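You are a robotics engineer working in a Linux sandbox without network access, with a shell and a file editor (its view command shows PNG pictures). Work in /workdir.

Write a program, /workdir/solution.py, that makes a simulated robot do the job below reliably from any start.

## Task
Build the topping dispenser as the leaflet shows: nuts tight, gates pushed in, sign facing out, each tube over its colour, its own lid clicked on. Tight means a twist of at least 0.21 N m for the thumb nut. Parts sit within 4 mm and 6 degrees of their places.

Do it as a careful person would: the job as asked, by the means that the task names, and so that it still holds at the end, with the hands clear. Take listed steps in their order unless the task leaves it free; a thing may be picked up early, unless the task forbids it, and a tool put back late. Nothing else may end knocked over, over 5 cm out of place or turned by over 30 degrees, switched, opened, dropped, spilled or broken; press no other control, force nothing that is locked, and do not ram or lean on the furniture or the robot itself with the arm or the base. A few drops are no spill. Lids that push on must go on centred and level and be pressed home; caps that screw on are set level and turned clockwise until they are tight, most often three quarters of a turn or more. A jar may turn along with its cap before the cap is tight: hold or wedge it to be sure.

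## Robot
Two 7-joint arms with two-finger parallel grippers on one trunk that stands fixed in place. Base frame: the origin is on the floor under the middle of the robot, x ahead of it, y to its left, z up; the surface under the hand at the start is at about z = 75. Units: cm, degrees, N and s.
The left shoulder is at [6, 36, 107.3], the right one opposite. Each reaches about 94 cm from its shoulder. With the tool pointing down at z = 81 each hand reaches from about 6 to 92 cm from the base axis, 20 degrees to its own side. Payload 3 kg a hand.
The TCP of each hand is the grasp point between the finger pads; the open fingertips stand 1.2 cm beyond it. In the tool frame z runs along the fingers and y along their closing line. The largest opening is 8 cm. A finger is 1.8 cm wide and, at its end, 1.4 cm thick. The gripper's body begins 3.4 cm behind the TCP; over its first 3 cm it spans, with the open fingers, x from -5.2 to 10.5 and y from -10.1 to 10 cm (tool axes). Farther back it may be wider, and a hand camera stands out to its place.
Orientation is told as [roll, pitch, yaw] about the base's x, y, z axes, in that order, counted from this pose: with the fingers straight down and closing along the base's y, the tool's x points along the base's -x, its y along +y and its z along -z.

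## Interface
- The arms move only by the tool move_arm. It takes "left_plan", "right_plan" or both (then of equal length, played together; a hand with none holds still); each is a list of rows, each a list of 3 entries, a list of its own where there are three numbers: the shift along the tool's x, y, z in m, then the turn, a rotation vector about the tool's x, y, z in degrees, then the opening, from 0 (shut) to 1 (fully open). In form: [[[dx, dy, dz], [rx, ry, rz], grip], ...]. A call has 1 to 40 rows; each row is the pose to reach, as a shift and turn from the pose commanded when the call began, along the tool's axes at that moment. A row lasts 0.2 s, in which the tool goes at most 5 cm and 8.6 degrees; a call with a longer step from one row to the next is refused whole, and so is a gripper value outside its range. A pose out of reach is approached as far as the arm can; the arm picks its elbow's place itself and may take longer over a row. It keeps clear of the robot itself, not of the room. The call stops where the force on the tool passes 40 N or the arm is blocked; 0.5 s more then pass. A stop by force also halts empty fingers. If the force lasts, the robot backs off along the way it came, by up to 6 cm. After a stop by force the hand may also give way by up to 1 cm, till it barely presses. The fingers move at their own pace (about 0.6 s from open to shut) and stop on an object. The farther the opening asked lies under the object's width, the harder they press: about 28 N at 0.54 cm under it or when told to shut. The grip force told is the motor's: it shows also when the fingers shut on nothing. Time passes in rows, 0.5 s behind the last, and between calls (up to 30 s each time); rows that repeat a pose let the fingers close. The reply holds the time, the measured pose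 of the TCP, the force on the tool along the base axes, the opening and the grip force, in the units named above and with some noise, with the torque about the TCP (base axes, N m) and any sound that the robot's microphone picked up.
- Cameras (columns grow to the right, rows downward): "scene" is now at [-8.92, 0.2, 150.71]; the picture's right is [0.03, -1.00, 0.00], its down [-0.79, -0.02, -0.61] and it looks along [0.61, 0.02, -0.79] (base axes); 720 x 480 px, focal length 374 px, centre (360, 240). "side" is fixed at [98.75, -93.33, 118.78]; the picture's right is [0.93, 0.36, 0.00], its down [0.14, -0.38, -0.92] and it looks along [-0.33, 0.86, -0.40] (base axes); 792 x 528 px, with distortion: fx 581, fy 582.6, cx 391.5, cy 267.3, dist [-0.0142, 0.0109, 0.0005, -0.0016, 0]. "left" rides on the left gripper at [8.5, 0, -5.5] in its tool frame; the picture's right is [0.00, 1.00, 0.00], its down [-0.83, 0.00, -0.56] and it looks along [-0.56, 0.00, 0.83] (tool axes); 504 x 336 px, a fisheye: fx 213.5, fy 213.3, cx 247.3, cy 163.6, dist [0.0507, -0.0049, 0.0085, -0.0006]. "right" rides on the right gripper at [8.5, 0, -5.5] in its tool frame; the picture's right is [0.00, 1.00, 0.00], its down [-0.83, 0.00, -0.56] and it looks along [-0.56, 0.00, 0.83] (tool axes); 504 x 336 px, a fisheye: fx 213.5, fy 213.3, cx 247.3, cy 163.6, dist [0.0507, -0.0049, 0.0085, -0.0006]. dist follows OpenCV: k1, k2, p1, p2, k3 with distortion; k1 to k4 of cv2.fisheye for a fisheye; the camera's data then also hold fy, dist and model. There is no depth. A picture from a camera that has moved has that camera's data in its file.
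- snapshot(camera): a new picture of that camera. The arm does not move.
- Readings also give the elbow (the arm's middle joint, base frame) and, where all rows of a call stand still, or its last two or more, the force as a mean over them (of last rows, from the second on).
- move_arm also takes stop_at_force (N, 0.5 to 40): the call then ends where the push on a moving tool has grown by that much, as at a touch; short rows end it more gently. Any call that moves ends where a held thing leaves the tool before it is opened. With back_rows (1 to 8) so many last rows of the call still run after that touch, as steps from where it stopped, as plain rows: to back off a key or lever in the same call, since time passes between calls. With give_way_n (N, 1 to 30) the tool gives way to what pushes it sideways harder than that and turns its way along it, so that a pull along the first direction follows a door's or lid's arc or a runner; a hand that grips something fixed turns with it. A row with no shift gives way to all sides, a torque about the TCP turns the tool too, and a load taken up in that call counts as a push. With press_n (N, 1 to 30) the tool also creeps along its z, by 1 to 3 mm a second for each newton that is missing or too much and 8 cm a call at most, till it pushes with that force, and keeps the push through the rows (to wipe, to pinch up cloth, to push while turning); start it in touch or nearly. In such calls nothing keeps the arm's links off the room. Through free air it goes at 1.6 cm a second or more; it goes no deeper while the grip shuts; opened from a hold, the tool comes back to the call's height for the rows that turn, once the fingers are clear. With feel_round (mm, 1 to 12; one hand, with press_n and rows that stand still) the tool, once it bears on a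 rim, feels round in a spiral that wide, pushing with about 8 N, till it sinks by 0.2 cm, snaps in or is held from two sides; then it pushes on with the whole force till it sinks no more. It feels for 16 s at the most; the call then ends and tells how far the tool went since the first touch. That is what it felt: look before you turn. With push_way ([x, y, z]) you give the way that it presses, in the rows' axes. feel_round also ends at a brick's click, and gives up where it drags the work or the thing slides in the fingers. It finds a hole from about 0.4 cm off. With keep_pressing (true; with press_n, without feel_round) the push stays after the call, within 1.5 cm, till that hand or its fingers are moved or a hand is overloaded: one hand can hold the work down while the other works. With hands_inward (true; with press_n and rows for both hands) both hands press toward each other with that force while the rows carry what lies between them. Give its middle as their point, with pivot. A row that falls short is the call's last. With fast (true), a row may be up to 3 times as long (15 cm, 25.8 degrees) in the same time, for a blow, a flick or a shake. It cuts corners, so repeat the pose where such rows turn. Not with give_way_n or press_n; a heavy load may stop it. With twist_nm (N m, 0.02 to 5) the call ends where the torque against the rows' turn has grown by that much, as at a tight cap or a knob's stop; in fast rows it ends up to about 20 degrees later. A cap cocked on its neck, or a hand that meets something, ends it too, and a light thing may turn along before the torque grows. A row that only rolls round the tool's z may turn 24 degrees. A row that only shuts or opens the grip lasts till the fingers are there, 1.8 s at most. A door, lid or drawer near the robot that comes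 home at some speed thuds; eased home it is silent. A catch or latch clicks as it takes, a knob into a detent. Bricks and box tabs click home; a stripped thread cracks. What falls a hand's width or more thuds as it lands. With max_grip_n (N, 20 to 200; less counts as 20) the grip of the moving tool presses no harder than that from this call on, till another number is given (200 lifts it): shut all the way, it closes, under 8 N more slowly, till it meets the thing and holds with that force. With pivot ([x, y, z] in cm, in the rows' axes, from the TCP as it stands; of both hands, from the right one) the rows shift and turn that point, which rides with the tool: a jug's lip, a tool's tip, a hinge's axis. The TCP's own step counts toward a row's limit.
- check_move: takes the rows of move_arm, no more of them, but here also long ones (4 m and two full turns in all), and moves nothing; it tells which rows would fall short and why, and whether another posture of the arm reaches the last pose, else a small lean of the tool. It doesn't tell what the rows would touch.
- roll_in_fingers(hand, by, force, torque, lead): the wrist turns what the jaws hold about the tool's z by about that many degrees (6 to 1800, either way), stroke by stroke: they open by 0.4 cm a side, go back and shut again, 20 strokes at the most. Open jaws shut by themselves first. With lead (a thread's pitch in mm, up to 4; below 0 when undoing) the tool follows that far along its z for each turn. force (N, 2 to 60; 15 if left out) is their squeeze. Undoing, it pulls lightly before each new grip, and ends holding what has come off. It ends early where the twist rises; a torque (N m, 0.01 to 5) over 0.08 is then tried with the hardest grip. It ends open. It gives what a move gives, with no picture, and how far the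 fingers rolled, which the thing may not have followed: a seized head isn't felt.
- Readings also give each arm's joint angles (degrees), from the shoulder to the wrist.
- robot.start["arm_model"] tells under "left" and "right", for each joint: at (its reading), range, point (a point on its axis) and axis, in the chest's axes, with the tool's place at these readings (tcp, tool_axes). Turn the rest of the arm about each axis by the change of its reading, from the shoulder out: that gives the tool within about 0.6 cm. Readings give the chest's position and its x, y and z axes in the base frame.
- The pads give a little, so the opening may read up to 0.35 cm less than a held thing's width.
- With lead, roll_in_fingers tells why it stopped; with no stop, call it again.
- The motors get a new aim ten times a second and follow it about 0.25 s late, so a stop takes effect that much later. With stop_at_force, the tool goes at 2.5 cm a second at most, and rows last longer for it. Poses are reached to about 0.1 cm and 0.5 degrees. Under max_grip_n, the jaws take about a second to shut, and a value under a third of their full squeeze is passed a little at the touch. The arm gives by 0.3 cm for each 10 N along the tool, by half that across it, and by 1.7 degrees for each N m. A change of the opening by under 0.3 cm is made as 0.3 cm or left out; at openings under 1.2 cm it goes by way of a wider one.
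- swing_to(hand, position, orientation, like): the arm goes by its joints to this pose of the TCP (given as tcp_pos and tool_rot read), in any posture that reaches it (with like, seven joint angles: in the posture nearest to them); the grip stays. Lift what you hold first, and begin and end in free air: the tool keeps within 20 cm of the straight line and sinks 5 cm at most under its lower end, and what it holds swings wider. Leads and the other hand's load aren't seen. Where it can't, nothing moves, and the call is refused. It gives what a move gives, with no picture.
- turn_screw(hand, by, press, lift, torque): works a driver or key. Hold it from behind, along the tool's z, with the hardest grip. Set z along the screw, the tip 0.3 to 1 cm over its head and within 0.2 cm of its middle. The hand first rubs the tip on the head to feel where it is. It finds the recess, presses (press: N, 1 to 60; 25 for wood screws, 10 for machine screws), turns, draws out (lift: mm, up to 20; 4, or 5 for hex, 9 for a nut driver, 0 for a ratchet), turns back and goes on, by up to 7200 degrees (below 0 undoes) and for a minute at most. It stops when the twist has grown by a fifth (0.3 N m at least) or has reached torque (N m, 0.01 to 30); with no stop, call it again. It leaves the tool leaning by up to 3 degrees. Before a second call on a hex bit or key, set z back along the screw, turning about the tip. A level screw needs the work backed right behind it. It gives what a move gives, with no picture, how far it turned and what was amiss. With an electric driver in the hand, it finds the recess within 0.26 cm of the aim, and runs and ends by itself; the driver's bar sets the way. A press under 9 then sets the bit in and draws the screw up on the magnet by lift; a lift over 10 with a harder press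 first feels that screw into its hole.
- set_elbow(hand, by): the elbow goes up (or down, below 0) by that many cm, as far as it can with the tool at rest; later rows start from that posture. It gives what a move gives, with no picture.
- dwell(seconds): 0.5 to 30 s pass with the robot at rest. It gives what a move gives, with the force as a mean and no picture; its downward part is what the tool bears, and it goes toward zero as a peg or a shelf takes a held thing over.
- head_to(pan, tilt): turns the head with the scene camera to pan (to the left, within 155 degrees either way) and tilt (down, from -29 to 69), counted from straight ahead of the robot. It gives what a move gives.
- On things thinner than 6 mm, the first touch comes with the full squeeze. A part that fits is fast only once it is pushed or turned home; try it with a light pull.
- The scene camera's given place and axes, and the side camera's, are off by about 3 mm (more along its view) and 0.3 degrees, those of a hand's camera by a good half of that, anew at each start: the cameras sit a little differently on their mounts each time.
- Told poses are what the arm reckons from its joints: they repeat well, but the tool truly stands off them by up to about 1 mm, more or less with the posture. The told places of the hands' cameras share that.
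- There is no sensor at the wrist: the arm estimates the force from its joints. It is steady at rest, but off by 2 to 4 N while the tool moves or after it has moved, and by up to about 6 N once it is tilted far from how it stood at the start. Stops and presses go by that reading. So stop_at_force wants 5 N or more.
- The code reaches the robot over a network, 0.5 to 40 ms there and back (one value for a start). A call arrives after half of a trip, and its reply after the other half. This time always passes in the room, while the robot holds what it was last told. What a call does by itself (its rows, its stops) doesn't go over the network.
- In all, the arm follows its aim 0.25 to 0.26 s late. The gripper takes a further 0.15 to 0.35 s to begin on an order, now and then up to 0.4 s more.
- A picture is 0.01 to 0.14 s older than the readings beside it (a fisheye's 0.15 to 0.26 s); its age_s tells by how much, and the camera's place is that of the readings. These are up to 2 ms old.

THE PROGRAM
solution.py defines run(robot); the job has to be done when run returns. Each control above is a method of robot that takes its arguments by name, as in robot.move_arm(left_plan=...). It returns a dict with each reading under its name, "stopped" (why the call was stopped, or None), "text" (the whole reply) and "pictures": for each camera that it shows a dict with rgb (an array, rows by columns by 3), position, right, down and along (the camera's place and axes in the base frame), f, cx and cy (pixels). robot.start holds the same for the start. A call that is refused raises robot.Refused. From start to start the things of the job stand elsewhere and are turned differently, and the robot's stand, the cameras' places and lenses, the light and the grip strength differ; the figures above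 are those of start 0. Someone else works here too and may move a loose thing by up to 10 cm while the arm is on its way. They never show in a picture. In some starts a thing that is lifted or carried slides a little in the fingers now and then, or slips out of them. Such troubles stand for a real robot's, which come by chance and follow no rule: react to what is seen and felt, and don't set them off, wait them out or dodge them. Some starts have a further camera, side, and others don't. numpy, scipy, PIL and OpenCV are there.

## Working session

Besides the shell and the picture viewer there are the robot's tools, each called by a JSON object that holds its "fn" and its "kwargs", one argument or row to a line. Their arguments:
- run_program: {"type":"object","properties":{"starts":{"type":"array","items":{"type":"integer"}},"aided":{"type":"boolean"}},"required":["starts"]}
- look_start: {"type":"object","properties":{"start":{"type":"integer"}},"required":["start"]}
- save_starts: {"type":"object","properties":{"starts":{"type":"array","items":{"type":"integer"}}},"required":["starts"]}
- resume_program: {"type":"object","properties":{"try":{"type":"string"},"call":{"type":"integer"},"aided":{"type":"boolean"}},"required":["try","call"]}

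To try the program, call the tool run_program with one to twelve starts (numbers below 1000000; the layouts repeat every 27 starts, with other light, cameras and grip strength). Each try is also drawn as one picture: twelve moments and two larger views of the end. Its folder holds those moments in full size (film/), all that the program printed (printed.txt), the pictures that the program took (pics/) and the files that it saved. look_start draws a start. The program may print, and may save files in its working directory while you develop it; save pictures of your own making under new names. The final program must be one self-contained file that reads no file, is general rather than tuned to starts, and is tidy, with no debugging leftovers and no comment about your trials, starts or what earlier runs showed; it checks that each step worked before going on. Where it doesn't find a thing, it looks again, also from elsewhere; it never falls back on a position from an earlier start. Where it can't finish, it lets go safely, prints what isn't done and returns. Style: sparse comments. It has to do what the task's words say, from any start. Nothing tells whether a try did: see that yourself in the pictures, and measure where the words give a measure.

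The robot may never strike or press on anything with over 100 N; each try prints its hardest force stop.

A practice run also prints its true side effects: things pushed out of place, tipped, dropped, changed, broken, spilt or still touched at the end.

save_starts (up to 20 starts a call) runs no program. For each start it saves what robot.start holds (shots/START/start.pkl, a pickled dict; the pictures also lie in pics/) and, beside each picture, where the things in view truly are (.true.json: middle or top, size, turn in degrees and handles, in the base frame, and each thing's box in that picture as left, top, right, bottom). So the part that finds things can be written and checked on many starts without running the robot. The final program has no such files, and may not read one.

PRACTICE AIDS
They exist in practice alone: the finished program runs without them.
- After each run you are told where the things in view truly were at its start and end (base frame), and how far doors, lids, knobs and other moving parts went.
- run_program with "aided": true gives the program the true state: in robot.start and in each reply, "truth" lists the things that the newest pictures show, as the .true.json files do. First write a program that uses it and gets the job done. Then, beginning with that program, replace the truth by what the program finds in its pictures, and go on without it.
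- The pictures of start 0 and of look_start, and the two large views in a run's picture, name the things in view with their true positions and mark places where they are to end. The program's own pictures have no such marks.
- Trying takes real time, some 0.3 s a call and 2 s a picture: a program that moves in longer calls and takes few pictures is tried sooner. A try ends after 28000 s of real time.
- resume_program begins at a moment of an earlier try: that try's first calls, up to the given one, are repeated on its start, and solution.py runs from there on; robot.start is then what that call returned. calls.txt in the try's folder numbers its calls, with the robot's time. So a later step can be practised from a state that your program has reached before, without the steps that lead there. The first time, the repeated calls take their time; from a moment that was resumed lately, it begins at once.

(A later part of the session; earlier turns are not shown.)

```bash
cd /workdir && cat src/70_handle.py src/90_run.py dev/harness.py dev/lib.py build.py dev/measure.py
```

```text
# ---------------------------------------------------------------- handling parts

SURVEY = [(x, pitch, ys) for x, pitch in ((70, 0), (60, 15), (41, 20)) for ys in ((38, -12), (12, -38))]
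IN_HAND = (0.2, 0.05, 0.06, 0.7, 2, 1)
IN_PLACE = (0.12, 0.12, 0.02, 0, 0, 1)
ASKEW = (0.3, 0.3, 0.2, 3, 3, 3)


class Worker:
    """Looks at parts, takes them, puts them down and fits them."""

    def __init__(self, robot):
        self.rig = Rig(robot)
        self.bench = self.planner = None

    def tour(self, height=107):
        """Takes pictures of the whole table with both hands, from above everything."""
        rig, views = self.rig, {hand: [] for hand in self.rig.hands}
        for hand in rig.hands:
            hand.opening = FULLY_OPEN
        rig.play({hand: between(hand.pose, raised(hand.pose, 108 - hand.pose[2, 3]), 3, 7) for hand in rig.hands})
        for x, pitch, ys in SURVEY:
            goals = {hand: pointing_down((x, y, height), 0, pitch) for hand, y in zip(rig.hands, ys)}
            rig.play({hand: between(hand.pose, goal, 3.5, 7) + [goal] for hand, goal in goals.items()})
            for hand in rig.hands:
                views[hand].append(rig.look(hand))
        return views

    def refit(self, thing, views, sigma=ON_TABLE, least=POSSIBLE):
        """Refines a thing's pose, but not its height, and tells whether it was seen where it is expected."""
        seen = examine(thing.kind, thing.pose, views, self.bench.others(thing), sigma)
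        log("  refit", thing.kind.name, P(seen.pose), difference(thing.pose, seen.pose), seen.score)  #DEV
        if seen.score < least:
            return False
        self.bench.relocate(thing, raised(seen.pose, thing.pose[2, 3] - seen.pose[2, 3]))
        thing.score = seen.score
        return True

    def look_round(self, hand, point):
        """Views of a point from some sides."""
        views = []
        for yaw in (0, -70, 70):
            out = unit((point - hand.shoulder) * (1, 1, 0))
            heading = np.degrees(np.arctan2(out[1], out[0])) + yaw
            for back, pitch, height in itertools.product((0, 6, -8, 12, -16, 20), (0, 20), (20, 33)):
                pose = pointing_down((*(point - back * out)[:2], TABLE_Z + height), heading, pitch)
                own = hand.balls(pose, FULLY_OPEN)
                if (hand.slack(pose) > 1 and self.rig.rooms(own, [self.bench.wall, *self.bench.things]).min() > 2
                        and self.rig.route({hand: np.eye(4)}, hand.pose, pose)):
                    self.rig.travel(hand, pose)
                    views.append(self.rig.look(hand))
                    break
        return views

    def find_again(self, thing, hand):
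        """Searches for a thing round its last place, then all over the table."""
        bench, centre = self.bench, thing.centre
        known = bench.others(thing, *bench.riders(thing))
        reach = 14 + thing.kind.shape.radius
        views = [self.rig.look(hand)] + self.look_round(hand, centre)
        found = bench.search([thing.kind], views, known, (centre[:2] - reach, centre[:2] + reach))
        if not found or found[0].score < SURE:
            for each in self.rig.hands:
                self.rig.park(each)
            found += bench.search([thing.kind], sum(self.tour().values(), views), known)
        log("  found again", thing.kind.name, [(P(each.pose), each.score) for each in found])  #DEV
        if not found:
            raise Trouble(f"the {thing.kind.name} can't be found")
        bench.relocate(thing, max(found, key=lambda each: each.score).pose)

    def confirm(self, thing, hand):
        """Looks at a thing from where the hand is. Tells whether it is still about where it was."""
        before, view = thing.pose, self.rig.look(hand)
        for other in self.bench.others(thing):
            if other.kind in SMALL and not other.parent and np.linalg.norm(other.centre - thing.centre) < 13:
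                self.refit(other, [view], least=SURE)
        if not self.refit(thing, [view], least=SEEN):
            self.find_again(thing, hand)
            return False
        distance, angle = apart(before, thing.pose)
        return distance < 0.8 and (angle < 6 or not thing.kind.period)

    def take(self, thing, plan):
        """Takes a thing by the grasp that plan() gives, following it if it has been moved."""
        rig = self.rig
        for _ in range(4):
            grasp = plan()
            if grasp is None:
                raise Trouble(f"there is no way to take the {thing.kind.name}")
            hand, tool = grasp.hand, thing.pose @ grasp.take
            log(" take", thing.kind.name, P(thing.pose), hand.name, grasp.grip, "lean %.0f" % lean_of(tool), grasp.cost)  #DEV
            tips = over_table(hand.balls(tool, grasp.grip.width)) + TABLE_Z
            hover = apply(thing.pose, thing.kind.shape.skin)[:, 2].max() + 2.2 - tips
            rig.make_ready(hand)
            hand.opening = FULLY_OPEN
            rig.travel(hand, raised(tool, max(hover + 5, TABLE_Z + 12 - tips)))
            if self.confirm(thing, hand):
                rig.move(hand, raised(thing.pose @ grasp.take, hover), 1.5)
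                if self.confirm(thing, hand):
                    break
        else:
            raise Trouble(f"the {thing.kind.name} can't be made out")
        tool = thing.pose @ grasp.take
        rig.set_jaws(hand, grasp.grip.width + grasp.grip.play)
        rig.settle_at(hand, raised(tool, hover - 1.5))
        if rig.move(hand, tool, 0.35, stop_at_force=6) and apart(hand.pose, tool)[0] > 0.25:
            raise Trouble(f"the fingers met something over the {thing.kind.name}")
        rig.settle_at(hand, tool)
        rig.set_jaws(hand, 0)
        log("  gripped", hand.gap, hand.reading("grasp_force"), hand.reading("contact_force"), difference(tool, hand.pose))  #DEV
        if not -min(0.5, 0.8 * grasp.grip.width) < hand.gap - grasp.grip.width < 0.3:
            rig.set_jaws(hand, max(hand.gap + 0.6, grasp.grip.width + grasp.grip.play))
            raise Trouble(f"the {thing.kind.name} wasn't gripped well")
        hand.load, hand.hold, hand.play = thing, grasp.hold, grasp.grip.play
        rig.move(hand, raised(tool, 3), 0.6)
        return grasp

    def check_hold(self, hand, view):
        """Measures how the load lies in the fingers."""
        hold, score = fit(hand.load.kind.shape, hand.hold, [view.in_tool_frame()], IN_HAND,
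                          about=inverse(hand.hold)[:3, 3])
        log("  hold", difference(hand.hold, hold), score, "gap", hand.gap)  #DEV
        hand.hold, hand.load.pose = hold, hand.pose @ hold

    def release(self, hand):
        hand.load = None
        self.rig.set_jaws(hand, hand.gap + 0.2 + min(hand.play, 1))
        self.rig.move(hand, raised(hand.pose, 4), 0.8)

    def put_down(self, hand, goal):
        rig, thing = self.rig, hand.load
        rig.travel(hand, raised(goal @ inverse(hand.hold), 3))
        self.check_hold(hand, rig.look(hand))
        tool = goal @ inverse(hand.hold)
        if not rig.move(hand, raised(tool, 0.4), 0.4, stop_at_force=6):
            rig.move(hand, raised(tool, -0.1), 0.15, stop_at_force=6)
        if hand.pose[2, 3] > tool[2, 3] + 0.8:
            raise Trouble(f"something is in the way under the {thing.kind.name}")
        self.release(hand)
        self.bench.relocate(thing, goal)

    def relay(self, thing, plan):
        grasp = self.take(thing, plan)
        self.put_down(grasp.hand, grasp.goal)

    def aim(self, hand, seat):
        """Brings the load to the mouth of its seat, looking at both on the way."""
        rig, stand = self.rig, self.bench.the(STAND)
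        rig.travel(hand, raised(seat.pose(seat.depth + 1.5) @ inverse(hand.hold), 6))
        view = rig.look(hand)
        self.check_hold(hand, view)
        if not self.refit(stand, [view]):
            raise Trouble("the stand isn't where it was")
        self.refit(seat.parent, [view], IN_PLACE)
        rig.move(hand, raised(seat.pose(seat.depth + 1.5) @ inverse(hand.hold), 1.5), 1)
        views = [view, rig.look(hand)]
        self.check_hold(hand, views[-1])
        self.refit(seat.parent, views, IN_PLACE)
        rig.move(hand, seat.pose(seat.depth + 0.8) @ inverse(hand.hold), 0.5)
        rig.settle_at(hand, seat.pose(seat.depth + 0.4) @ inverse(hand.hold))

    def shortfall(self, hand, seat):
        return (seat.pose() - hand.load.pose)[:3, 3] @ seat.way

    def slide_in(self, hand, seat):
        rig = self.rig
        rig.move(hand, seat.pose(-0.3) @ inverse(hand.hold), 0.15, stop_at_force=7)
        log("  short", self.shortfall(hand, seat))  #DEV
        if self.shortfall(hand, seat) > 0.2:
            before = hand.pose  #DEV
            rig.play({hand: [hand.pose] * 3}, press_n=10, feel_round=4,
                     push_way=(seat.way @ hand.pose[:3, :3]).tolist())
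            log("  felt", self.shortfall(hand, seat), difference(np.eye(4), inverse(before) @ hand.pose))  #DEV
        if self.shortfall(hand, seat) > 0.2:
            raise Trouble(f"the {hand.load.kind.name} doesn't go home")
        self.release(hand)

    def screw_on(self, hand, seat):
        rig = self.rig
        rig.move(hand, seat.pose() @ inverse(hand.hold), 0.12, stop_at_force=6)
        log("  short", self.shortfall(hand, seat))  #DEV
        hand.load = None
        for _ in range(2):
            rig.call("roll_in_fingers", hand=hand.name, by=1800, force=20, torque=0.3, lead=1.25)
        hand.opening = hand.gap
        self.release(hand)

    def press_on(self, hand, seat):
        rig = self.rig
        rig.move(hand, seat.pose(-0.3) @ inverse(hand.hold), 0.15, stop_at_force=6)
        log("  short", self.shortfall(hand, seat))  #DEV
        rig.play({hand: [hand.pose] * 3}, press_n=28, feel_round=3, push_way=(seat.way @ hand.pose[:3, :3]).tolist())
        log("  felt", self.shortfall(hand, seat))  #DEV
        self.release(hand)

    def install(self, things, seat, finish, most_lean=20):
        """Fits the handiest of some like parts and returns it."""
        planner = self.planner

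        def target(thing):
            return planner.site(thing, seat.pose(), most_lean)

        def direct(thing):
            return planner.grasp(planner.site(thing), target(thing))

        grasps = {thing: direct(thing) for thing in things}
        thing = min(things, key=lambda each: grasps[each].cost if grasps[each] else np.inf)
        for _ in range(3):
            if not direct(thing):
                self.relay(thing, lambda: planner.stopover(thing, target(thing)))
        hand = self.take(thing, lambda: direct(thing)).hand
        self.aim(hand, seat)
        finish(hand, seat)
        thing.pose, thing.parent = seat.pose(), seat.parent
        seen = examine(thing.kind, thing.pose, [self.rig.look(hand)], self.bench.others(thing), ASKEW)
        log("  seated", difference(thing.pose, seen.pose), seen.score)  #DEV
        return thing


# ---------------------------------------------------------------- the leaflet's steps

COLUMNS = (-1, 0, 1)


class Builder(Worker):
    def __init__(self, robot):
        super().__init__(robot)
        self.fitted = {}

    def survey(self):
        tour = self.tour()
        for hand, views in tour.items():
            align_with_fingertips(views)
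            hand.mount = inverse(views[0].tool) @ views[0].pose
            hand.grey = np.median([view.grey for view in views], axis=0)
            for view in views:
                view.grey = hand.grey
        views = sum(tour.values(), [])
        bench = Bench(views)
        bench.things += bench.search(LARGE + SMALL, views, bench.things)
        self.bench = self.rig.bench = bench
        self.planner = Planner(self.rig)
        bench.things.append(Thing(SIGN, bench.the(HOLDER).pose @ IN_HOLDER, parent=bench.the(HOLDER)))
        tubes = sorted(bench.every(TUBE), key=lambda tube: pinkness(tube, views, bench.things))
        for tube, flavour in zip(tubes, ("green", "brown", "pink")):
            tube.flavour = flavour

    def fit(self, kind, place, parent, offset, depth, finish=None, axis=(0, 0, -1), most_lean=20):
        parent = self.bench.the(STAND) if parent is STAND else self.fitted[parent]
        loose = [thing for thing in self.bench.every(kind)
                 if not thing.parent and thing.flavour in (None, FLAVOURS[place + 1])]
        seat = Seat(parent, shift(*offset), depth, axis)
        self.fitted[kind, place] = self.install(loose, seat, finish or self.slide_in, most_lean)

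    def steps(self):
        def step(kind, *arguments, **options):
            return kind.name, partial(self.fit, kind, *arguments, **options)

        return [("finding the parts", self.survey),
                step(TRAY, 0, STAND, (0, ROW_Y, BASE_TOP), 0.4),
                *[step(CUP, k, (TRAY, 0), (k * PITCH, 0, 0.2), 0.3) for k in COLUMNS],
                step(BRIDGE, 0, STAND, (0, ROW_Y, POST_TOP), 2.3),
                *[step(NUT, k, STAND, (k * POST_X, ROW_Y, BRIDGE_TOP), 1.1, self.screw_on, most_lean=0) for k in SIDES],
                *[step(VALVE, k, (BRIDGE, 0), (k * PITCH, 0, -1), 2.2) for k in COLUMNS],
                *[step(GATE, k, (VALVE, k), (0, -0.65, 2.72), 5.03, axis=(0, 1, 0)) for k in COLUMNS],
                *[step(TUBE, k, (VALVE, k), (0, 0, 4.04), 1.46) for k in COLUMNS],
                *[step(LIDS[k + 1], k, (TUBE, k), (0, 0, 8.1), 1.1, self.press_on, most_lean=10) for k in COLUMNS]]

    def build(self):
        for name, step in self.steps():
            if skip(self, name): continue  #DEV
            step()


def run(robot):
    Builder(robot).build()


# ---- practice harness
import time, pickle, traceback
cv2.setNumThreads(1)
np.set_printoptions(suppress=True, linewidth=200, precision=2)
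KINDS = {k.name: k for k in list(globals().values()) + LIDS if isinstance(k, Kind)}
_S = dict(file=None, t0=time.time(), calls=0, pics=0, quiet=False)
def log(*a):
    if _S['quiet']: return
    text = ' '.join('%.2f' % x if isinstance(x, (float, np.floating)) else str(x) for x in a)
    if _S['file'] is None: print(text)
    else: print('[%d %ds]' % (_S['calls'], time.time() - _S['t0']), text, file=_S['file'], flush=True)
def P(pose): return '(%.2f %.2f %.2f|%.1f t%.1f)' % (*pose[:3, 3], yaw_of(pose), tilt_of(pose))
def dump(bench):
    if _S['file']:
        pickle.dump([(t.kind.name, t.pose, t.score, t.flavour) for t in [bench.table, bench.wall] + bench.things], open('bench_%04d.pkl' % _S['calls'], 'wb'))
def undump(rows):
    b = Bench.__new__(Bench); b.table, b.wall, *b.things = [Thing(KINDS[r[0]], np.array(r[1]), *r[2:4]) for r in rows]; return b
def overlay(v, things, s=2, box=None, gamma=.8):
    im = cv2.resize(np.clip(255 * (v.rgb[..., ::-1] / 255) ** gamma, 0, 255).astype('u1'), None, fx=s, fy=s, interpolation=cv2.INTER_CUBIC)
    v = copy.copy(v); v.carried = []
    for t in things:
        m = Matches(v, t.kind.shape, t.pose, 4, [(u.kind.shape, u.pose) for u in things if u is not t])
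        tr = m.pull(np.zeros(len(m.pixels)), 1)[1] / m.weight
        for p, w in zip(m.pixels, tr): cv2.circle(im, tuple(np.round((p + .5) * s - .5).astype(int).tolist()), 1 if s > 1 else 0, (0, 255, 0) if w > .4 else (0, 0, 255), -1)
    return im if box is None else im[box[1] * s:box[3] * s, box[0] * s:box[2] * s]
_call, _look = Rig.call, Rig.look
def _flush(rig):
    last = _S.pop('view', None)
    if last and _S['file']:
        n, v, hand, gap = last
        with open('views.pkl', 'ab') as f:
            pickle.dump(dict(call=n, pic=_S['pics'], hand=hand.name, tool=v.tool, mount=inverse(v.tool) @ v.pose, gap=gap, grey=v.grey,
                things=[(t.kind.name, t.pose, t.score, t.flavour) for t in [rig.bench.table, rig.bench.wall] + rig.bench.things] if rig.bench else None), f)
def _logged(self, control, **a):
    _flush(self)
    r = _call(self, control, **a); _S['calls'] += 1
    extra = [l for l in r['text'].split('\n') if l and not l.startswith(('left_', 'right_', 'chest', 'head', 'clock'))]
    opts = {k: v for k, v in a.items() if not k.endswith('_plan')}
    if control != 'snapshot' and (r['stopped'] or opts):
        h = a.get('hand') or ('left' if 'left_plan' in a else 'right')
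        log('   ', control, {k: np.round(v, 2).tolist() if isinstance(v, (list, float)) else v for k, v in opts.items()}, h, self.reply[h + '_tcp_pos'], 'F', self.reply[h + '_contact_force'], 'T', self.reply[h + '_ft_torque'], 'gap', self.reply[h + '_finger_gap'], ' | '.join(extra)[:400])
    elif any('sound' in l.lower() or 'heard' in l.lower() for l in extra): log('   ', control, ' | '.join(extra)[:300])
    return r
def _looked(self, hand):
    v = _look(self, hand); _S['pics'] += 1; _S['view'] = (_S['calls'], v, hand, hand.gap); return v
Rig.call, Rig.look = _logged, _looked
_run = run
def run(robot):
    _S['file'] = open('log.txt', 'w'); _S['t0'] = time.time(); _S['calls'] = _S['pics'] = 0
    try: (globals().get('practice') or _run)(robot)
    except Exception: log(traceback.format_exc()); print(traceback.format_exc()[-600:])
    log('end; cpu', time.process_time())

def _state(b):
    T = [b.bench.table, b.bench.wall] + b.bench.things
    return dict(step=_S['step'], things=[(t.kind.name, t.pose, t.score, t.flavour, T.index(t.parent) if t.parent else None) for t in T], area=b.bench.area,
        fitted={(k.name, p): T.index(t) for (k, p), t in b.fitted.items()}, hands=[(h.mount, h.grey, h.opening, h.model) for h in b.rig.hands],
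        rest={k: v for k, v in vars(b).items() if isinstance(v, np.ndarray)})
def restore(b, st):
    b.bench = b.rig.bench = undump(st['things']); b.bench.area = st['area']; b.planner = Planner(b.rig)
    T = [b.bench.table, b.bench.wall] + b.bench.things
    for t, r in zip(T, st['things']): t.parent = T[r[4]] if r[4] else None
    b.fitted = {(KINDS[k], p): T[i] for (k, p), i in st['fitted'].items()}
    for h, r in zip(b.rig.hands, st['hands']): h.mount, h.grey, h.opening, h.model = r
    vars(b).update(st['rest'])
def skip(b, name):
    _S['step'] = _S.get('step', -1) + 1
    st = globals().get('RESUME')
    if st and _S['step'] < st['step'] or _S['step'] > globals().get('LAST', 99): return True
    if st and _S['step'] == st['step']: restore(b, st)
    log('STEP', _S['step'], name)
    if b.bench: pickle.dump(_state(b), open('state_%02d.pkl' % _S['step'], 'wb'))
    return False
import os; os.environ.update(OPENBLAS_NUM_THREADS="1")
import sys,glob,json,time; sys.path.insert(0,'/workdir/dev')
from cam import load
from mont import mont
for _f in sorted(glob.glob('/workdir/src/[0-9]*.py')): exec(compile(open(_f).read(),_f,'exec'))
exec(open('/workdir/dev/harness.py').read())
NAMES={'dispenser stand':STAND,'crumb tray':TRAY,'dispenser bridge':BRIDGE,'topping sign':SIGN,'topping cup':CUP,'valve body':VALVE,'slide gate':GATE,'chocolate chip tube':TUBE,'sprinkle tube':TUBE,'pistachio tube':TUBE}
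def truth(s):
    th=[]
    for f in sorted(glob.glob(f'/workdir/shots/{s}/pics/*.true.json')):
        for t in json.load(open(f))['things']:
            if not any(u['name']==t['name'] and u.get('centre')==t.get('centre') for u in th): th.append(t)
    return th
MOUNT=shift(8.5,0,-5.5)@turn(y=-34.2)@turn(z=90)
def fview(f,gap=8.):
    p=load(f); told=np.eye(4); told[:3]=np.column_stack([p[k] for k in("right","down","along","position")])
    m=shift(*([-.11,-.03,.03] if 'left' in f else [.04,.02,.06]))@MOUNT
    v=View(p,told@inverse(m),m,gap); v.name=f; return v
def sviews(s):
    vs=[fview(f) for f in sorted(glob.glob(f'/workdir/runs/008_start{s}/pics/*t.png')+glob.glob(f'/workdir/runs/01[01]_start{s}/pics/*t.png')) if '000_' not in f]
    for h in('left','right'):
        own=[v for v in vs if h in v.name]; align_with_fingertips(own); g=np.median([v.grey for v in own],0)
        for v in own: v.grey=g
    return vs
SS=(0,1,2,4,5,9,12,14,18,21,23,26)
def bench(s): return undump(pickle.load(open(f'/workdir/benches/{s}.pkl','rb')))
COL={'stand':(0,0,0),'crumb tray':(150,150,150),'bridge':(60,150,200),'cup':(200,200,200),'thumb nut':(40,40,40),'valve body':(200,120,80),'slide gate':(0,120,255),'tube':(160,60,160),'brown lid':(30,60,100),'pink lid':(180,130,255),'green lid':(40,170,40),'rack':(110,190,220),'leaflet':(215,235,215),'easel':(190,215,190),'table':(240,240,240),'wall':(100,100,100)}
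def plot(b,title='',k=3.6,ghosts=()):
    c=b.table.pose[:2,3]; W,H=int(128*k),int(86*k); im=np.full((H,W,3),255,'u1')
    px=lambda p:np.round(np.stack([W/2-(p[...,1]-c[1])*k,H/2-(p[...,0]-c[0])*k],-1)).astype('i4')
    for t in [b.table,b.wall]+b.every(EASEL_FOOT)+[t for t in b.things if t.kind is not EASEL_FOOT]:
        for h in t.kind.shape.hulls: cv2.fillConvexPoly(im,cv2.convexHull(px(apply(t.pose,h))),COL.get(t.kind.name,(0,0,220)))
        if t.kind is STAND: cv2.line(im,*map(tuple,px(apply(t.pose,[(-9,-5,0),(9,-5,0)])).tolist()),(255,255,255),1)
    for t in ghosts: cv2.polylines(im,[cv2.convexHull(px(apply(t.pose,t.kind.shape.hulls[0])))],True,(0,0,255))
    for y in(-36,36): cv2.circle(im,tuple(px(np.array([6,y])).tolist()),int(80*k),(255,180,180))
    cv2.putText(im,str(title),(20,18),0,.6,(0,0,255),2); return im
class FakeRobot:
    Refused=KeyError
    def __init__(s): s.start=pickle.load(open('/workdir/shots/0/start.pkl','rb'))
def offline(b):
    rig=Rig(FakeRobot()); rig.bench=b
    for h in rig.hands: rig.reply[h.name+'_tcp_pos']=h.rest[:3,3].tolist(); rig.reply[h.name+'_tool_rot']=[0,0,0]
    return rig,Planner(rig)
def records(run):
    d=glob.glob(f'/workdir/runs/{run}')[0]; out={}
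    with open(d+'/views.pkl','rb') as f:
        while True:
            try: r=pickle.load(f)
            except EOFError: break
            r['dir']=d; out[r['call']]=r
    return out
def rview(r):
    fs=[f for f in sorted(glob.glob(r['dir']+'/pics/*t.png')) if '/000_' not in f]; fs.sort(key=lambda f:int(f.split('/')[-1].split('_')[0]))
    v=View(load(fs[r['pic']-1]),r['tool'],r['mount'],r['gap'],r['grey']); v.name=fs[r['pic']-1]
    return v,(undump(r['things']) if r['things'] else None)
"""python build.py [final] [extra.py]: concatenates src/*.py; lines ending in #DEV are kept only in practice builds."""
import sys,glob,re
final='final' in sys.argv
text=''.join(open(f).read() for f in sorted(glob.glob('/workdir/src/[0-9]*.py')))
if final: text=''.join(l for l in text.splitlines(True) if not l.rstrip().endswith('#DEV'))
else:
    text='import os\nos.environ.update(OPENBLAS_NUM_THREADS="1", OMP_NUM_THREADS="1")\n'+text
    text+=open('/workdir/dev/harness.py').read()
    for f in sys.argv[1:]: text+='RESUME = pickle.loads(%r)\n'%open(f,'rb').read() if f.endswith('.pkl') else 'LAST = %s\n'%f if f.isdigit() else open(f).read()
compile(text,'solution.py','exec'); open('/workdir/solution.py','w').write(text); print(len(text.splitlines()),'lines')
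import sys; sys.path.insert(0,'dev')
from cam import load
from mont import mont
exec(open('src/10_geometry.py').read()); exec(open('src/20_parts.py').read()); exec(open('src/30_view.py').read())
a=np.radians(34.2); MOUNT=np.eye(4); MOUNT[:3,:3]=np.array([[0,1,0],[-np.cos(a),0,-np.sin(a)],[-np.sin(a),0,np.cos(a)]]).T; MOUNT[:3,3]=[8.5,0,-5.5]
def handshape(g):
    s=[Box((-2.6,2.6),(-10.3,10.3),(-10,-3.2))]
    for k in(-1,1): s+=[Box((-1.1,1.1),(k*(g/2-.15),k*(g/2+1.6)),(-1,1.4)),Box((-1.3,1.3),(k*g/2,k*(g/2+2.6)),(-3.4,-0.3))]
    return Shape(s)
def V(f,gap=8,corr=np.eye(4)):
    v=View(load(f),corr); v.hands=[(handshape(gap),v.told@inverse(MOUNT))]; v.cam=f.split('/pics/')[0]+f.split('_')[-1][:4]; v.name=f; return v
def pm(a): return (-a,a)
def stand(d):
    s=[Box(pm(d['L']),pm(d['W']),(0,d['T']))]
    for k in(-1,1):
        s+=[Round((d['T'],d['PH']),d['PR'],at=(k*d['PX'],d['PY'])),Round((d['PH'],d['SH']),d['SR'],at=(k*d['PX'],d['PY'])),
            Box(pm(d['GL']),(d['PY']+k*d['GY'],d['PY']+k*(d['GY']+d['GT'])),(d['T'],d['GH'])),
            Box((k*d['GX'],k*(d['GX']+d['GT'])),(d['PY']-d['GW'],d['PY']+d['GW']),(d['T'],d['GH'])),
            Box((k*d['C1'],k*d['C2']),(d['CY']-d['CO'],d['CY']+d['CO']),(d['T'],d['CH']))]
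        s+=[Box((k*d['C0'],k*d['C1']),(d['CY']+j*d['CI'],d['CY']+j*d['CO']),(d['T'],d['CH'])) for j in(-1,1)]
    return Shape(s,step=.2)
def valve(d):
    return Shape([Round((0,d['Z0']),d['SR']),Box(pm(d['X']),pm(d['Y']),(d['Z0'],d['Z1'])),Box(pm(d['X']),pm(d['Y']),(d['Z2'],d['Z3'])),Round((d['Z3'],d['H']),d['R'],bore=d['B'])]+[Box((k*d['SX'],k*d['X']),pm(d['Y']),(d['Z1'],d['Z2'])) for k in(-1,1)],step=.2)
def gate(d): return Shape([Box(pm(d['X']),(d['HY'],d['Y']),(0,d['T'])),Box(pm(d['HX']),(-d['Y'],d['HY']),(0,d['H']))],step=.2)
def cup(d): return Shape([Round((0,d['F']),d['R']),Round((d['F'],d['H']),d['R'],bore=d['B'])],step=.2)
def tube(d): return Shape([Round((0,d['Z0']),d['N']),Round((d['Z0'],d['Z1']),(d['N'],d['R'])),Round((d['Z1'],d['H']),d['R'])],step=.2)
def disc(d): return Shape([Round((0,d['H']),d['R'],bore=d.get('B',0))],step=.2)
def bridge(d): return Shape([Box(pm(d['L']),pm(d['W']),(0,d['T']))]+[Box((i*d['P']+k*d['R0'],i*d['P']+k*d['R1']),pm(d['RW']),(d['T'],1.6)) for i in(-1,0,1) for k in(-1,1)],[circle(i*d['P'],0,d['T'],d['HR'],.2) for i in(-1,0,1)]+[circle(i*d['PX'],0,d['T'],d['SR'],.2) for i in(-1,1)],step=.2)
def tray(d): return Shape([Box(pm(d['L']),pm(d['W']),(0,d['F']))]+[Box(pm(d['L']),(k*(d['W']-d['T']),k*d['W']),(d['F'],d['H'])) for k in(-1,1)]+[Box((k*(d['L']-d['T']),k*d['L']),pm(d['W']),(d['F'],d['H'])) for k in(-1,1)]+[Round((d['F'],d['RH']),d['RO'],bore=d['RI'],at=(i*d['P'],0)) for i in(-1,0,1)],step=.3)
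def rack(d): return Shape([Box(pm(d['L']),pm(d['W']),(0,d['H']))],[circle(i*d['P'],d[a],d['H'],d[b],.3) for i in(-1,0,1) for a,b in(('Y1','R1'),('Y2','R2'))],step=.3)
def holder(d): return Shape([Box(pm(d['L']),pm(d['W']),(0,d['T'])),Box(pm(d['SL']),pm(d['ST']),(d['T'],d['SH']))]+[Box(pm(d['L']),(k*d['I'],k*d['O']),(d['T'],d['H'])) for k in(-1,1)],step=.25)
DIM={stand:dict(L=15.8,W=6.1,T=1.2,PH=9.4,PR=.9,PX=14,PY=.6,SH=11.8,SR=.4,GL=6,GY=3.9,GT=.4,GH=1.6,GX=11.7,GW=2.5,C0=7.7,C1=9.1,C2=9.4,CY=-5,CO=.65,CI=.25,CH=2.4),
valve:dict(Z0=2.2,SR=1,X=2.4,Y=2.5,Z1=2.65,Z2=3.5,Z3=4,H=5.5,R=2.05,B=1.6,SX=1.55),gate:dict(X=1.4,Y=3.2,HY=-1.85,T=.7,HX=1.3,H=2.6),cup:dict(F=.3,R=2.45,H=3.2,B=2.15),
tube:dict(Z0=1.9,N=1.5,Z1=3.2,R=2.5,H=9.2),bridge:dict(L=15.7,W=2.8,T=1.2,P=7.6,R0=2.5,R1=2.8,RW=2.1,HR=1.15,PX=14,SR=.5),tray:dict(L=11.6,W=3.8,F=.3,T=.2,H=1.7,RH=.7,RO=2.85,RI=2.6,P=7.6),
rack:dict(L=12,W=7.5,H=3,P=8.4,Y1=4,R1=1.65,Y2=-4,R2=1.2),holder:dict(L=6,W=2.2,T=.6,SL=9,ST=.2,SH=3.2,I=.27,O=.7,H=1.6)}
def bundle(objs,views,rounds=6,fixed=(),camsig=(.15,.15,.2,.2,.2,.2),maxd=30,vs=.03):
    """objs: [fn,dims,pose,sigma6]"""
    cams=sorted({v.cam for v in views}); x=[];sig=[];idx={}
    def add(k,v,s): idx[k]=slice(len(x),len(x)+len(v)); x.extend(v); sig.extend(s)
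    for c in cams: add(c,[0]*6,camsig)
    for v in views: add(v.name,[0]*3,[vs]*3)
    for i,o in enumerate(objs):
        add(i,[0]*6,o[3])
        if id(o[1]) not in idx: add(id(o[1]),list(o[1].values()),[0 if (o[0].__name__+'.'+k) in fixed else .15 for k in o[1]])
    x=np.array(x,float);x0=x.copy();sig=np.array(sig,float)
    @lru_cache(400)
    def shp(i,vals): return objs[i][0](dict(zip(objs[i][1],vals)))
    def state(x,i): return shp(i,tuple(x[idx[id(objs[i][1])]])),nudged(objs[i][2],x[idx[i]])
    def cam(x,v): return shift(*x[idx[v.name]])@v.told@nudged(np.eye(4),x[idx[v.cam]])
    for r in range(rounds):
        ms=[]
        for v in views:
            v.pose=cam(x,v)
            for i in range(len(objs)):
                s,p=state(x,i); eye=apply(inverse(p),v.eye)
                if np.linalg.norm(eye)>maxd: continue
                e=s.all_edges(eye); e=np.c_[e,np.arange(len(e))]; e=e[~s.hides(e[:,:3],eye)]
                m=Matches(v,s,p,8 if r<2 else 4,v.hands+[state(x,j) for j in range(len(objs)) if j!=i],e); m.i=i; m.eye=eye
                if len(m.pixels)>5: ms.append(m)
        def moved(c):
            out=[]
            for m in ms:
                if not(c[idx[m.i]].any() or c[idx[id(objs[m.i][1])]].any() or c[idx[m.view.cam]].any() or c[idx[m.view.name]].any()): out.append(np.zeros(len(m.pixels))); continue
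                s,p=state(x+c,m.i); P=s.all_edges(m.eye); k=m.edges[:,6].astype(int); P=P[np.minimum(k,len(P)-1),:3]
                bad=np.abs(P-m.edges[:,:3]).max(1)>.01; P[bad]=m.edges[bad,:3]
                out.append(m.across(m.view.pixels(apply(inverse(cam(x+c,m.view))@p,P))))
            return out
        sg=sig.copy()
        if r<2:
            for o in objs: sg[idx[id(o[1])]]=0
        x=x+settle(ms,moved,sg,x0-x,[4,2.5] if r<2 else [1.5,1] if r<4 else [.8])
    for c in cams: print(c,x[idx[c]].round(3))
    print('view shifts rms',np.std([x[idx[v.name]] for v in views],0).round(3))
    for i,o in enumerate(objs):
        s,p=state(x,i); print(o[0].__name__,p[:3,3].round(2),round(yaw_of(p),1),'q %.2f'%agreement([m for m in ms if m.i==i]),' '.join(f'{k}={v:.2f}' for k,v in zip(o[1],x[idx[id(o[1])]])))
    return ms
def draw(v,ms,s=3,box=None):
    im=cv2.resize(np.clip(255*(v.rgb[...,::-1]/255)**.75,0,255).astype('u1'),None,fx=s,fy=s,interpolation=cv2.INTER_CUBIC)
    for m in ms:
        if m.view is v:
            t=m.pull(np.zeros(len(m.pixels)),1)[1]/m.weight
            for p,w in zip(m.pixels,t): cv2.circle(im,tuple(np.round((p+.5)*s-.5).astype(int).tolist()),1,(0,255,0) if w>.4 else (0,0,255),-1)
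    return im if box is None else im[box[1]*s:box[3]*s,box[0]*s:box[2]*s]
def P(x,y,yaw=0,z=75): return shift(x,y,z)@turn(z=yaw)
```

```bash
cd /workdir && cat dev/m1.py dev/cam.py dev/ov.py dev/lg.sh dev/mont.py; ls runs; ls runs/014_start10 runs/014_start10/pics | head -40; cat runs/014_start10/pics/00[1-3]*.json | head -c 1500
```

```text
exec(open('dev/measure.py').read())
import glob
views=[V(f) for f in sorted(glob.glob('runs/005_start17/pics/*t.png')) if 0<int(f.split('/')[-1][:3])<135]
F=[.3,.3,.02,0,0,1.5]; C=[.3,.3,.02,0,0,0]; W=[1,1,.02,0,0,0]
nut=dict(H=1.3,R=1.45,B=.4); lid=dict(H=1.3,R=2.8)
objs=[[stand,DIM[stand],P(61.7,-4.7,-95.3),F],[valve,DIM[valve],P(34.5,-7.5,102),F],[valve,DIM[valve],P(59,-42.2,-58),F],[gate,DIM[gate],P(49.5,-10.3,-171),F],[cup,DIM[cup],P(45.5,1.1),C],[cup,DIM[cup],P(49.8,16.7),C],
[tube,DIM[tube],P(51.9,-26.9),C],[bridge,DIM[bridge],P(76.5,-1.7,-85.3),F],[tray,DIM[tray],P(42.8,35.3,69),F],[holder,DIM[holder],P(58.3,28.9,-117),F],[disc,nut,P(50.9,-36.8),W],[disc,lid,P(75.7,46),W],[rack,DIM[rack],P(71.3,-34.4,-90),[1,1,.02,0,0,2]]]
ms=bundle(objs,views,fixed=('stand.SH',))
g=lambda n:[v for v in views if n in v.name][0]
mont([draw(g('013_'),ms,2),draw(g('060_'),ms,2),draw(g('084_'),ms,2),draw(g('096_'),ms,2)],'view/a.png',2)
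import numpy as np, cv2, json
def load(f):
    f=f.replace('.png','').replace('.json','')
    p=json.load(open(f+'.json'))
    for k in('position','right','down','along'): p[k]=np.array(p[k])
    p['rgb']=cv2.imread(f+'.png')[...,::-1].copy(); return p
def proj(p,P):
    P=np.asarray(P,float)-p['position']; x,y,z=P@p['right'],P@p['down'],P@p['along']
    fy=p.get('fy',p['f'])
    if p.get('model')=='fisheye':
        r=np.hypot(x,y)+1e-12; t=np.arctan2(r,z); k=p['dist']; td=t*(1+k[0]*t**2+k[1]*t**4+k[2]*t**6+k[3]*t**8)
        return np.stack([p['f']*td*x/r+p['cx'],fy*td*y/r+p['cy']],-1)
    x=x/z;y=y/z
    if p.get('model')=='radial':
        k1,k2,p1,p2,k3=p['dist']; r2=x*x+y*y; m=1+k1*r2+k2*r2**2+k3*r2**3
        x,y=x*m+2*p1*x*y+p2*(r2+2*x*x),y*m+p1*(r2+2*y*y)+2*p2*x*y
    return np.stack([p['f']*x+p['cx'],fy*y+p['cy']],-1)
def ray(p,uv):
    uv=np.asarray(uv,float); x=(uv[...,0]-p['cx'])/p['f']; y=(uv[...,1]-p['cy'])/p.get('fy',p['f'])
    if p.get('model')=='fisheye':
        td=np.hypot(x,y)+1e-12; t=td.copy(); k=p['dist']
        for _ in range(20): t=t-(t*(1+k[0]*t**2+k[1]*t**4+k[2]*t**6+k[3]*t**8)-td)/(1+3*k[0]*t**2+5*k[1]*t**4+7*k[2]*t**6+9*k[3]*t**8)
        d=np.stack([np.sin(t)*x/td,np.sin(t)*y/td,np.cos(t)],-1)
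    else:
        d=np.stack([x,y,np.ones_like(x)],-1); d/=np.linalg.norm(d,axis=-1,keepdims=True)
    return d@np.array([p['right'],p['down'],p['along']])
def onz(p,uv,z):
    d=ray(p,uv); return p['position']+d*((z-p['position'][2])/d[...,2])[...,None]
def plane(p,o,ex,ey,w,h,s):
    a,b=np.meshgrid(np.arange(-w/2,w/2,1/s),np.arange(h/2,-h/2,-1/s))
    uv=proj(p,np.array(o)+a[...,None]*np.array(ex)+b[...,None]*np.array(ey)).astype('f4')
    return cv2.remap(p['rgb'][...,::-1].copy(),uv[...,0],uv[...,1],cv2.INTER_CUBIC)
from scipy.spatial.transform import Rotation as Rot
def Rz(a): return Rot.from_euler('z',a,degrees=True).as_matrix()
def gridview(p,org,yaw,axis,at,a0,a1,b0,b1,s,gain=1.0,tick=1,R=None):
    """rectified view on a plane of a part frame; axis = the plane's normal"""
    R=Rz(yaw) if R is None else R; i,j={'z':(0,1),'y':(0,2),'x':(1,2)}[axis]; k=3-i-j
    o=np.array(org)+R[:,k]*at+R[:,i]*(a0+a1)/2+R[:,j]*(b0+b1)/2
    im=plane(p,o,R[:,i],R[:,j],a1-a0,b1-b0,s); im=np.clip(im*float(gain),0,255).astype('u1')
    for a in np.arange(np.ceil(a0/tick)*tick,a1,tick):
        for b in np.arange(np.ceil(b0/tick)*tick,b1,tick):
            cv2.circle(im,(int(round((a-a0)*s)),int(round((b1-b)*s))),1,(0,255,255),-1)
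        cv2.putText(im,'%g'%a,(int((a-a0)*s)-4,10),0,0.35,(0,255,255))
    for b in np.arange(np.ceil(b0/tick)*tick,b1,tick): cv2.putText(im,'%g'%b,(0,int((b1-b)*s)+3),0,0.35,(0,255,255))
    return im
exec(open('/workdir/dev/lib.py').read())
# ov.py run calls... [box=l,t,r,b] [s=2] [c=2] [raw=1]
o=dict(a.split('=') for a in sys.argv if '=' in a); R=records(sys.argv[1]); ims=[]
for c in [int(a) for a in sys.argv[2:] if '=' not in a]:
    v,b=rview(R[c]); im=overlay(v,[] if 'raw' in o else [t for t in b.things if np.linalg.norm(t.centre-v.eye)<float(o.get('d',35))],int(o.get('s',2)),eval(o.get('box','None')),float(o.get('g',.7)))
    cv2.putText(im,str(c),(5,18),0,.6,(0,255,255),2); ims.append(im)
mont(ims,'/tmp/m.png',min(len(ims),int(o.get('c',2))))
#!/bin/bash
# lg.sh folder [from-regex] : compact log
sed -E 's/(left|right) joints allow a turn about the tool.s z of: \[[^]]*\]( \| )?//g; s/; the commanded pose is now the measured one//; s/stops so far: [0-9]+ \| //; s/ +/ /g; s/Grip\(centre=//; s/, yaws=.*play=[0-9.]+\)//; s/stop_at_force/saf/; s/move_arm //; s/ [0-9]+s\]/]/; s/ T \[[^]]*\]//' $1/log.txt | sed -n "/${2:-.}/,\$p" | cut -c1-${W:-230}
import sys, cv2, numpy as np
def mont(files, out, cols=2, scale=1.0, crop=None, label=True):
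    ims=[]
    for f in files:
        im=cv2.imread(f) if isinstance(f,str) else f
        if crop: im=im[crop[1]:crop[3],crop[0]:crop[2]]
        im=cv2.resize(im,None,fx=scale,fy=scale,interpolation=cv2.INTER_CUBIC if scale>1 else cv2.INTER_AREA)
        if label and isinstance(f,str): cv2.putText(im,f[-32:],(3,12),0,0.4,(0,255,255),1)
        ims.append(im)
    h=max(i.shape[0] for i in ims); w=max(i.shape[1] for i in ims)
    rows=(len(ims)+cols-1)//cols
    M=np.zeros((rows*h,cols*w,3),np.uint8)
    for k,i in enumerate(ims): M[k//cols*h:k//cols*h+i.shape[0],k%cols*w:k%cols*w+i.shape[1]]=i
    cv2.imwrite(out,M)
if __name__=='__main__':
    import argparse
    a=argparse.ArgumentParser(); a.add_argument('out'); a.add_argument('files',nargs='+'); a.add_argument('-c',type=int,default=2); a.add_argument('-s',type=float,default=1); a.add_argument('--crop',type=lambda s:[int(x) for x in s.split(',')])
    a=a.parse_args(); mont(a.files,a.out,a.c,a.s,a.crop)
003_start17
004_start17
005_start17
006_start5
007_start5
008_start0
008_start1
008_start12
008_start14
008_start18
008_start2
008_start21
008_start23
008_start26
008_start4
008_start5
008_start9
009_start23
010_start10
010_start11
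010_start13
010_start15
010_start3
010_start6
010_start7
010_start8
011_start16
011_start17
011_start19
011_start20
011_start22
011_start24
011_start25
012_start17
013_start10
014_start10
014_start20
runs/014_start10:
calls.txt
film
film.png
log.txt
pics
printed.txt
solution.py
views.pkl

runs/014_start10/pics:
000_left.json
000_left.png
000_right.json
000_right.png
000_scene.json
000_scene.png
000_side.json
000_side.png
003_left.json
003_left.png
004_right.json
004_right.png
007_left.json
007_left.png
008_right.json
008_right.png
010_left.json
010_left.png
011_right.json
011_right.png
013_left.json
013_left.png
014_right.json
014_right.png
017_left.json
017_left.png
018_right.json
018_right.png
020_left.json
{"position": [61.68, 37.91, 112.46], "right": [-0.0011, 1.0, -0.0007], "down": [0.827, 0.0013, 0.5622], "along": [0.5622, 0.0, -0.827], "f": 213.5, "cx": 247.3, "cy": 163.6, "fy": 213.3, "dist": [0.0507, -0.0049, 0.0085, -0.0006], "model": "fisheye", "age_s": 0.16}
```

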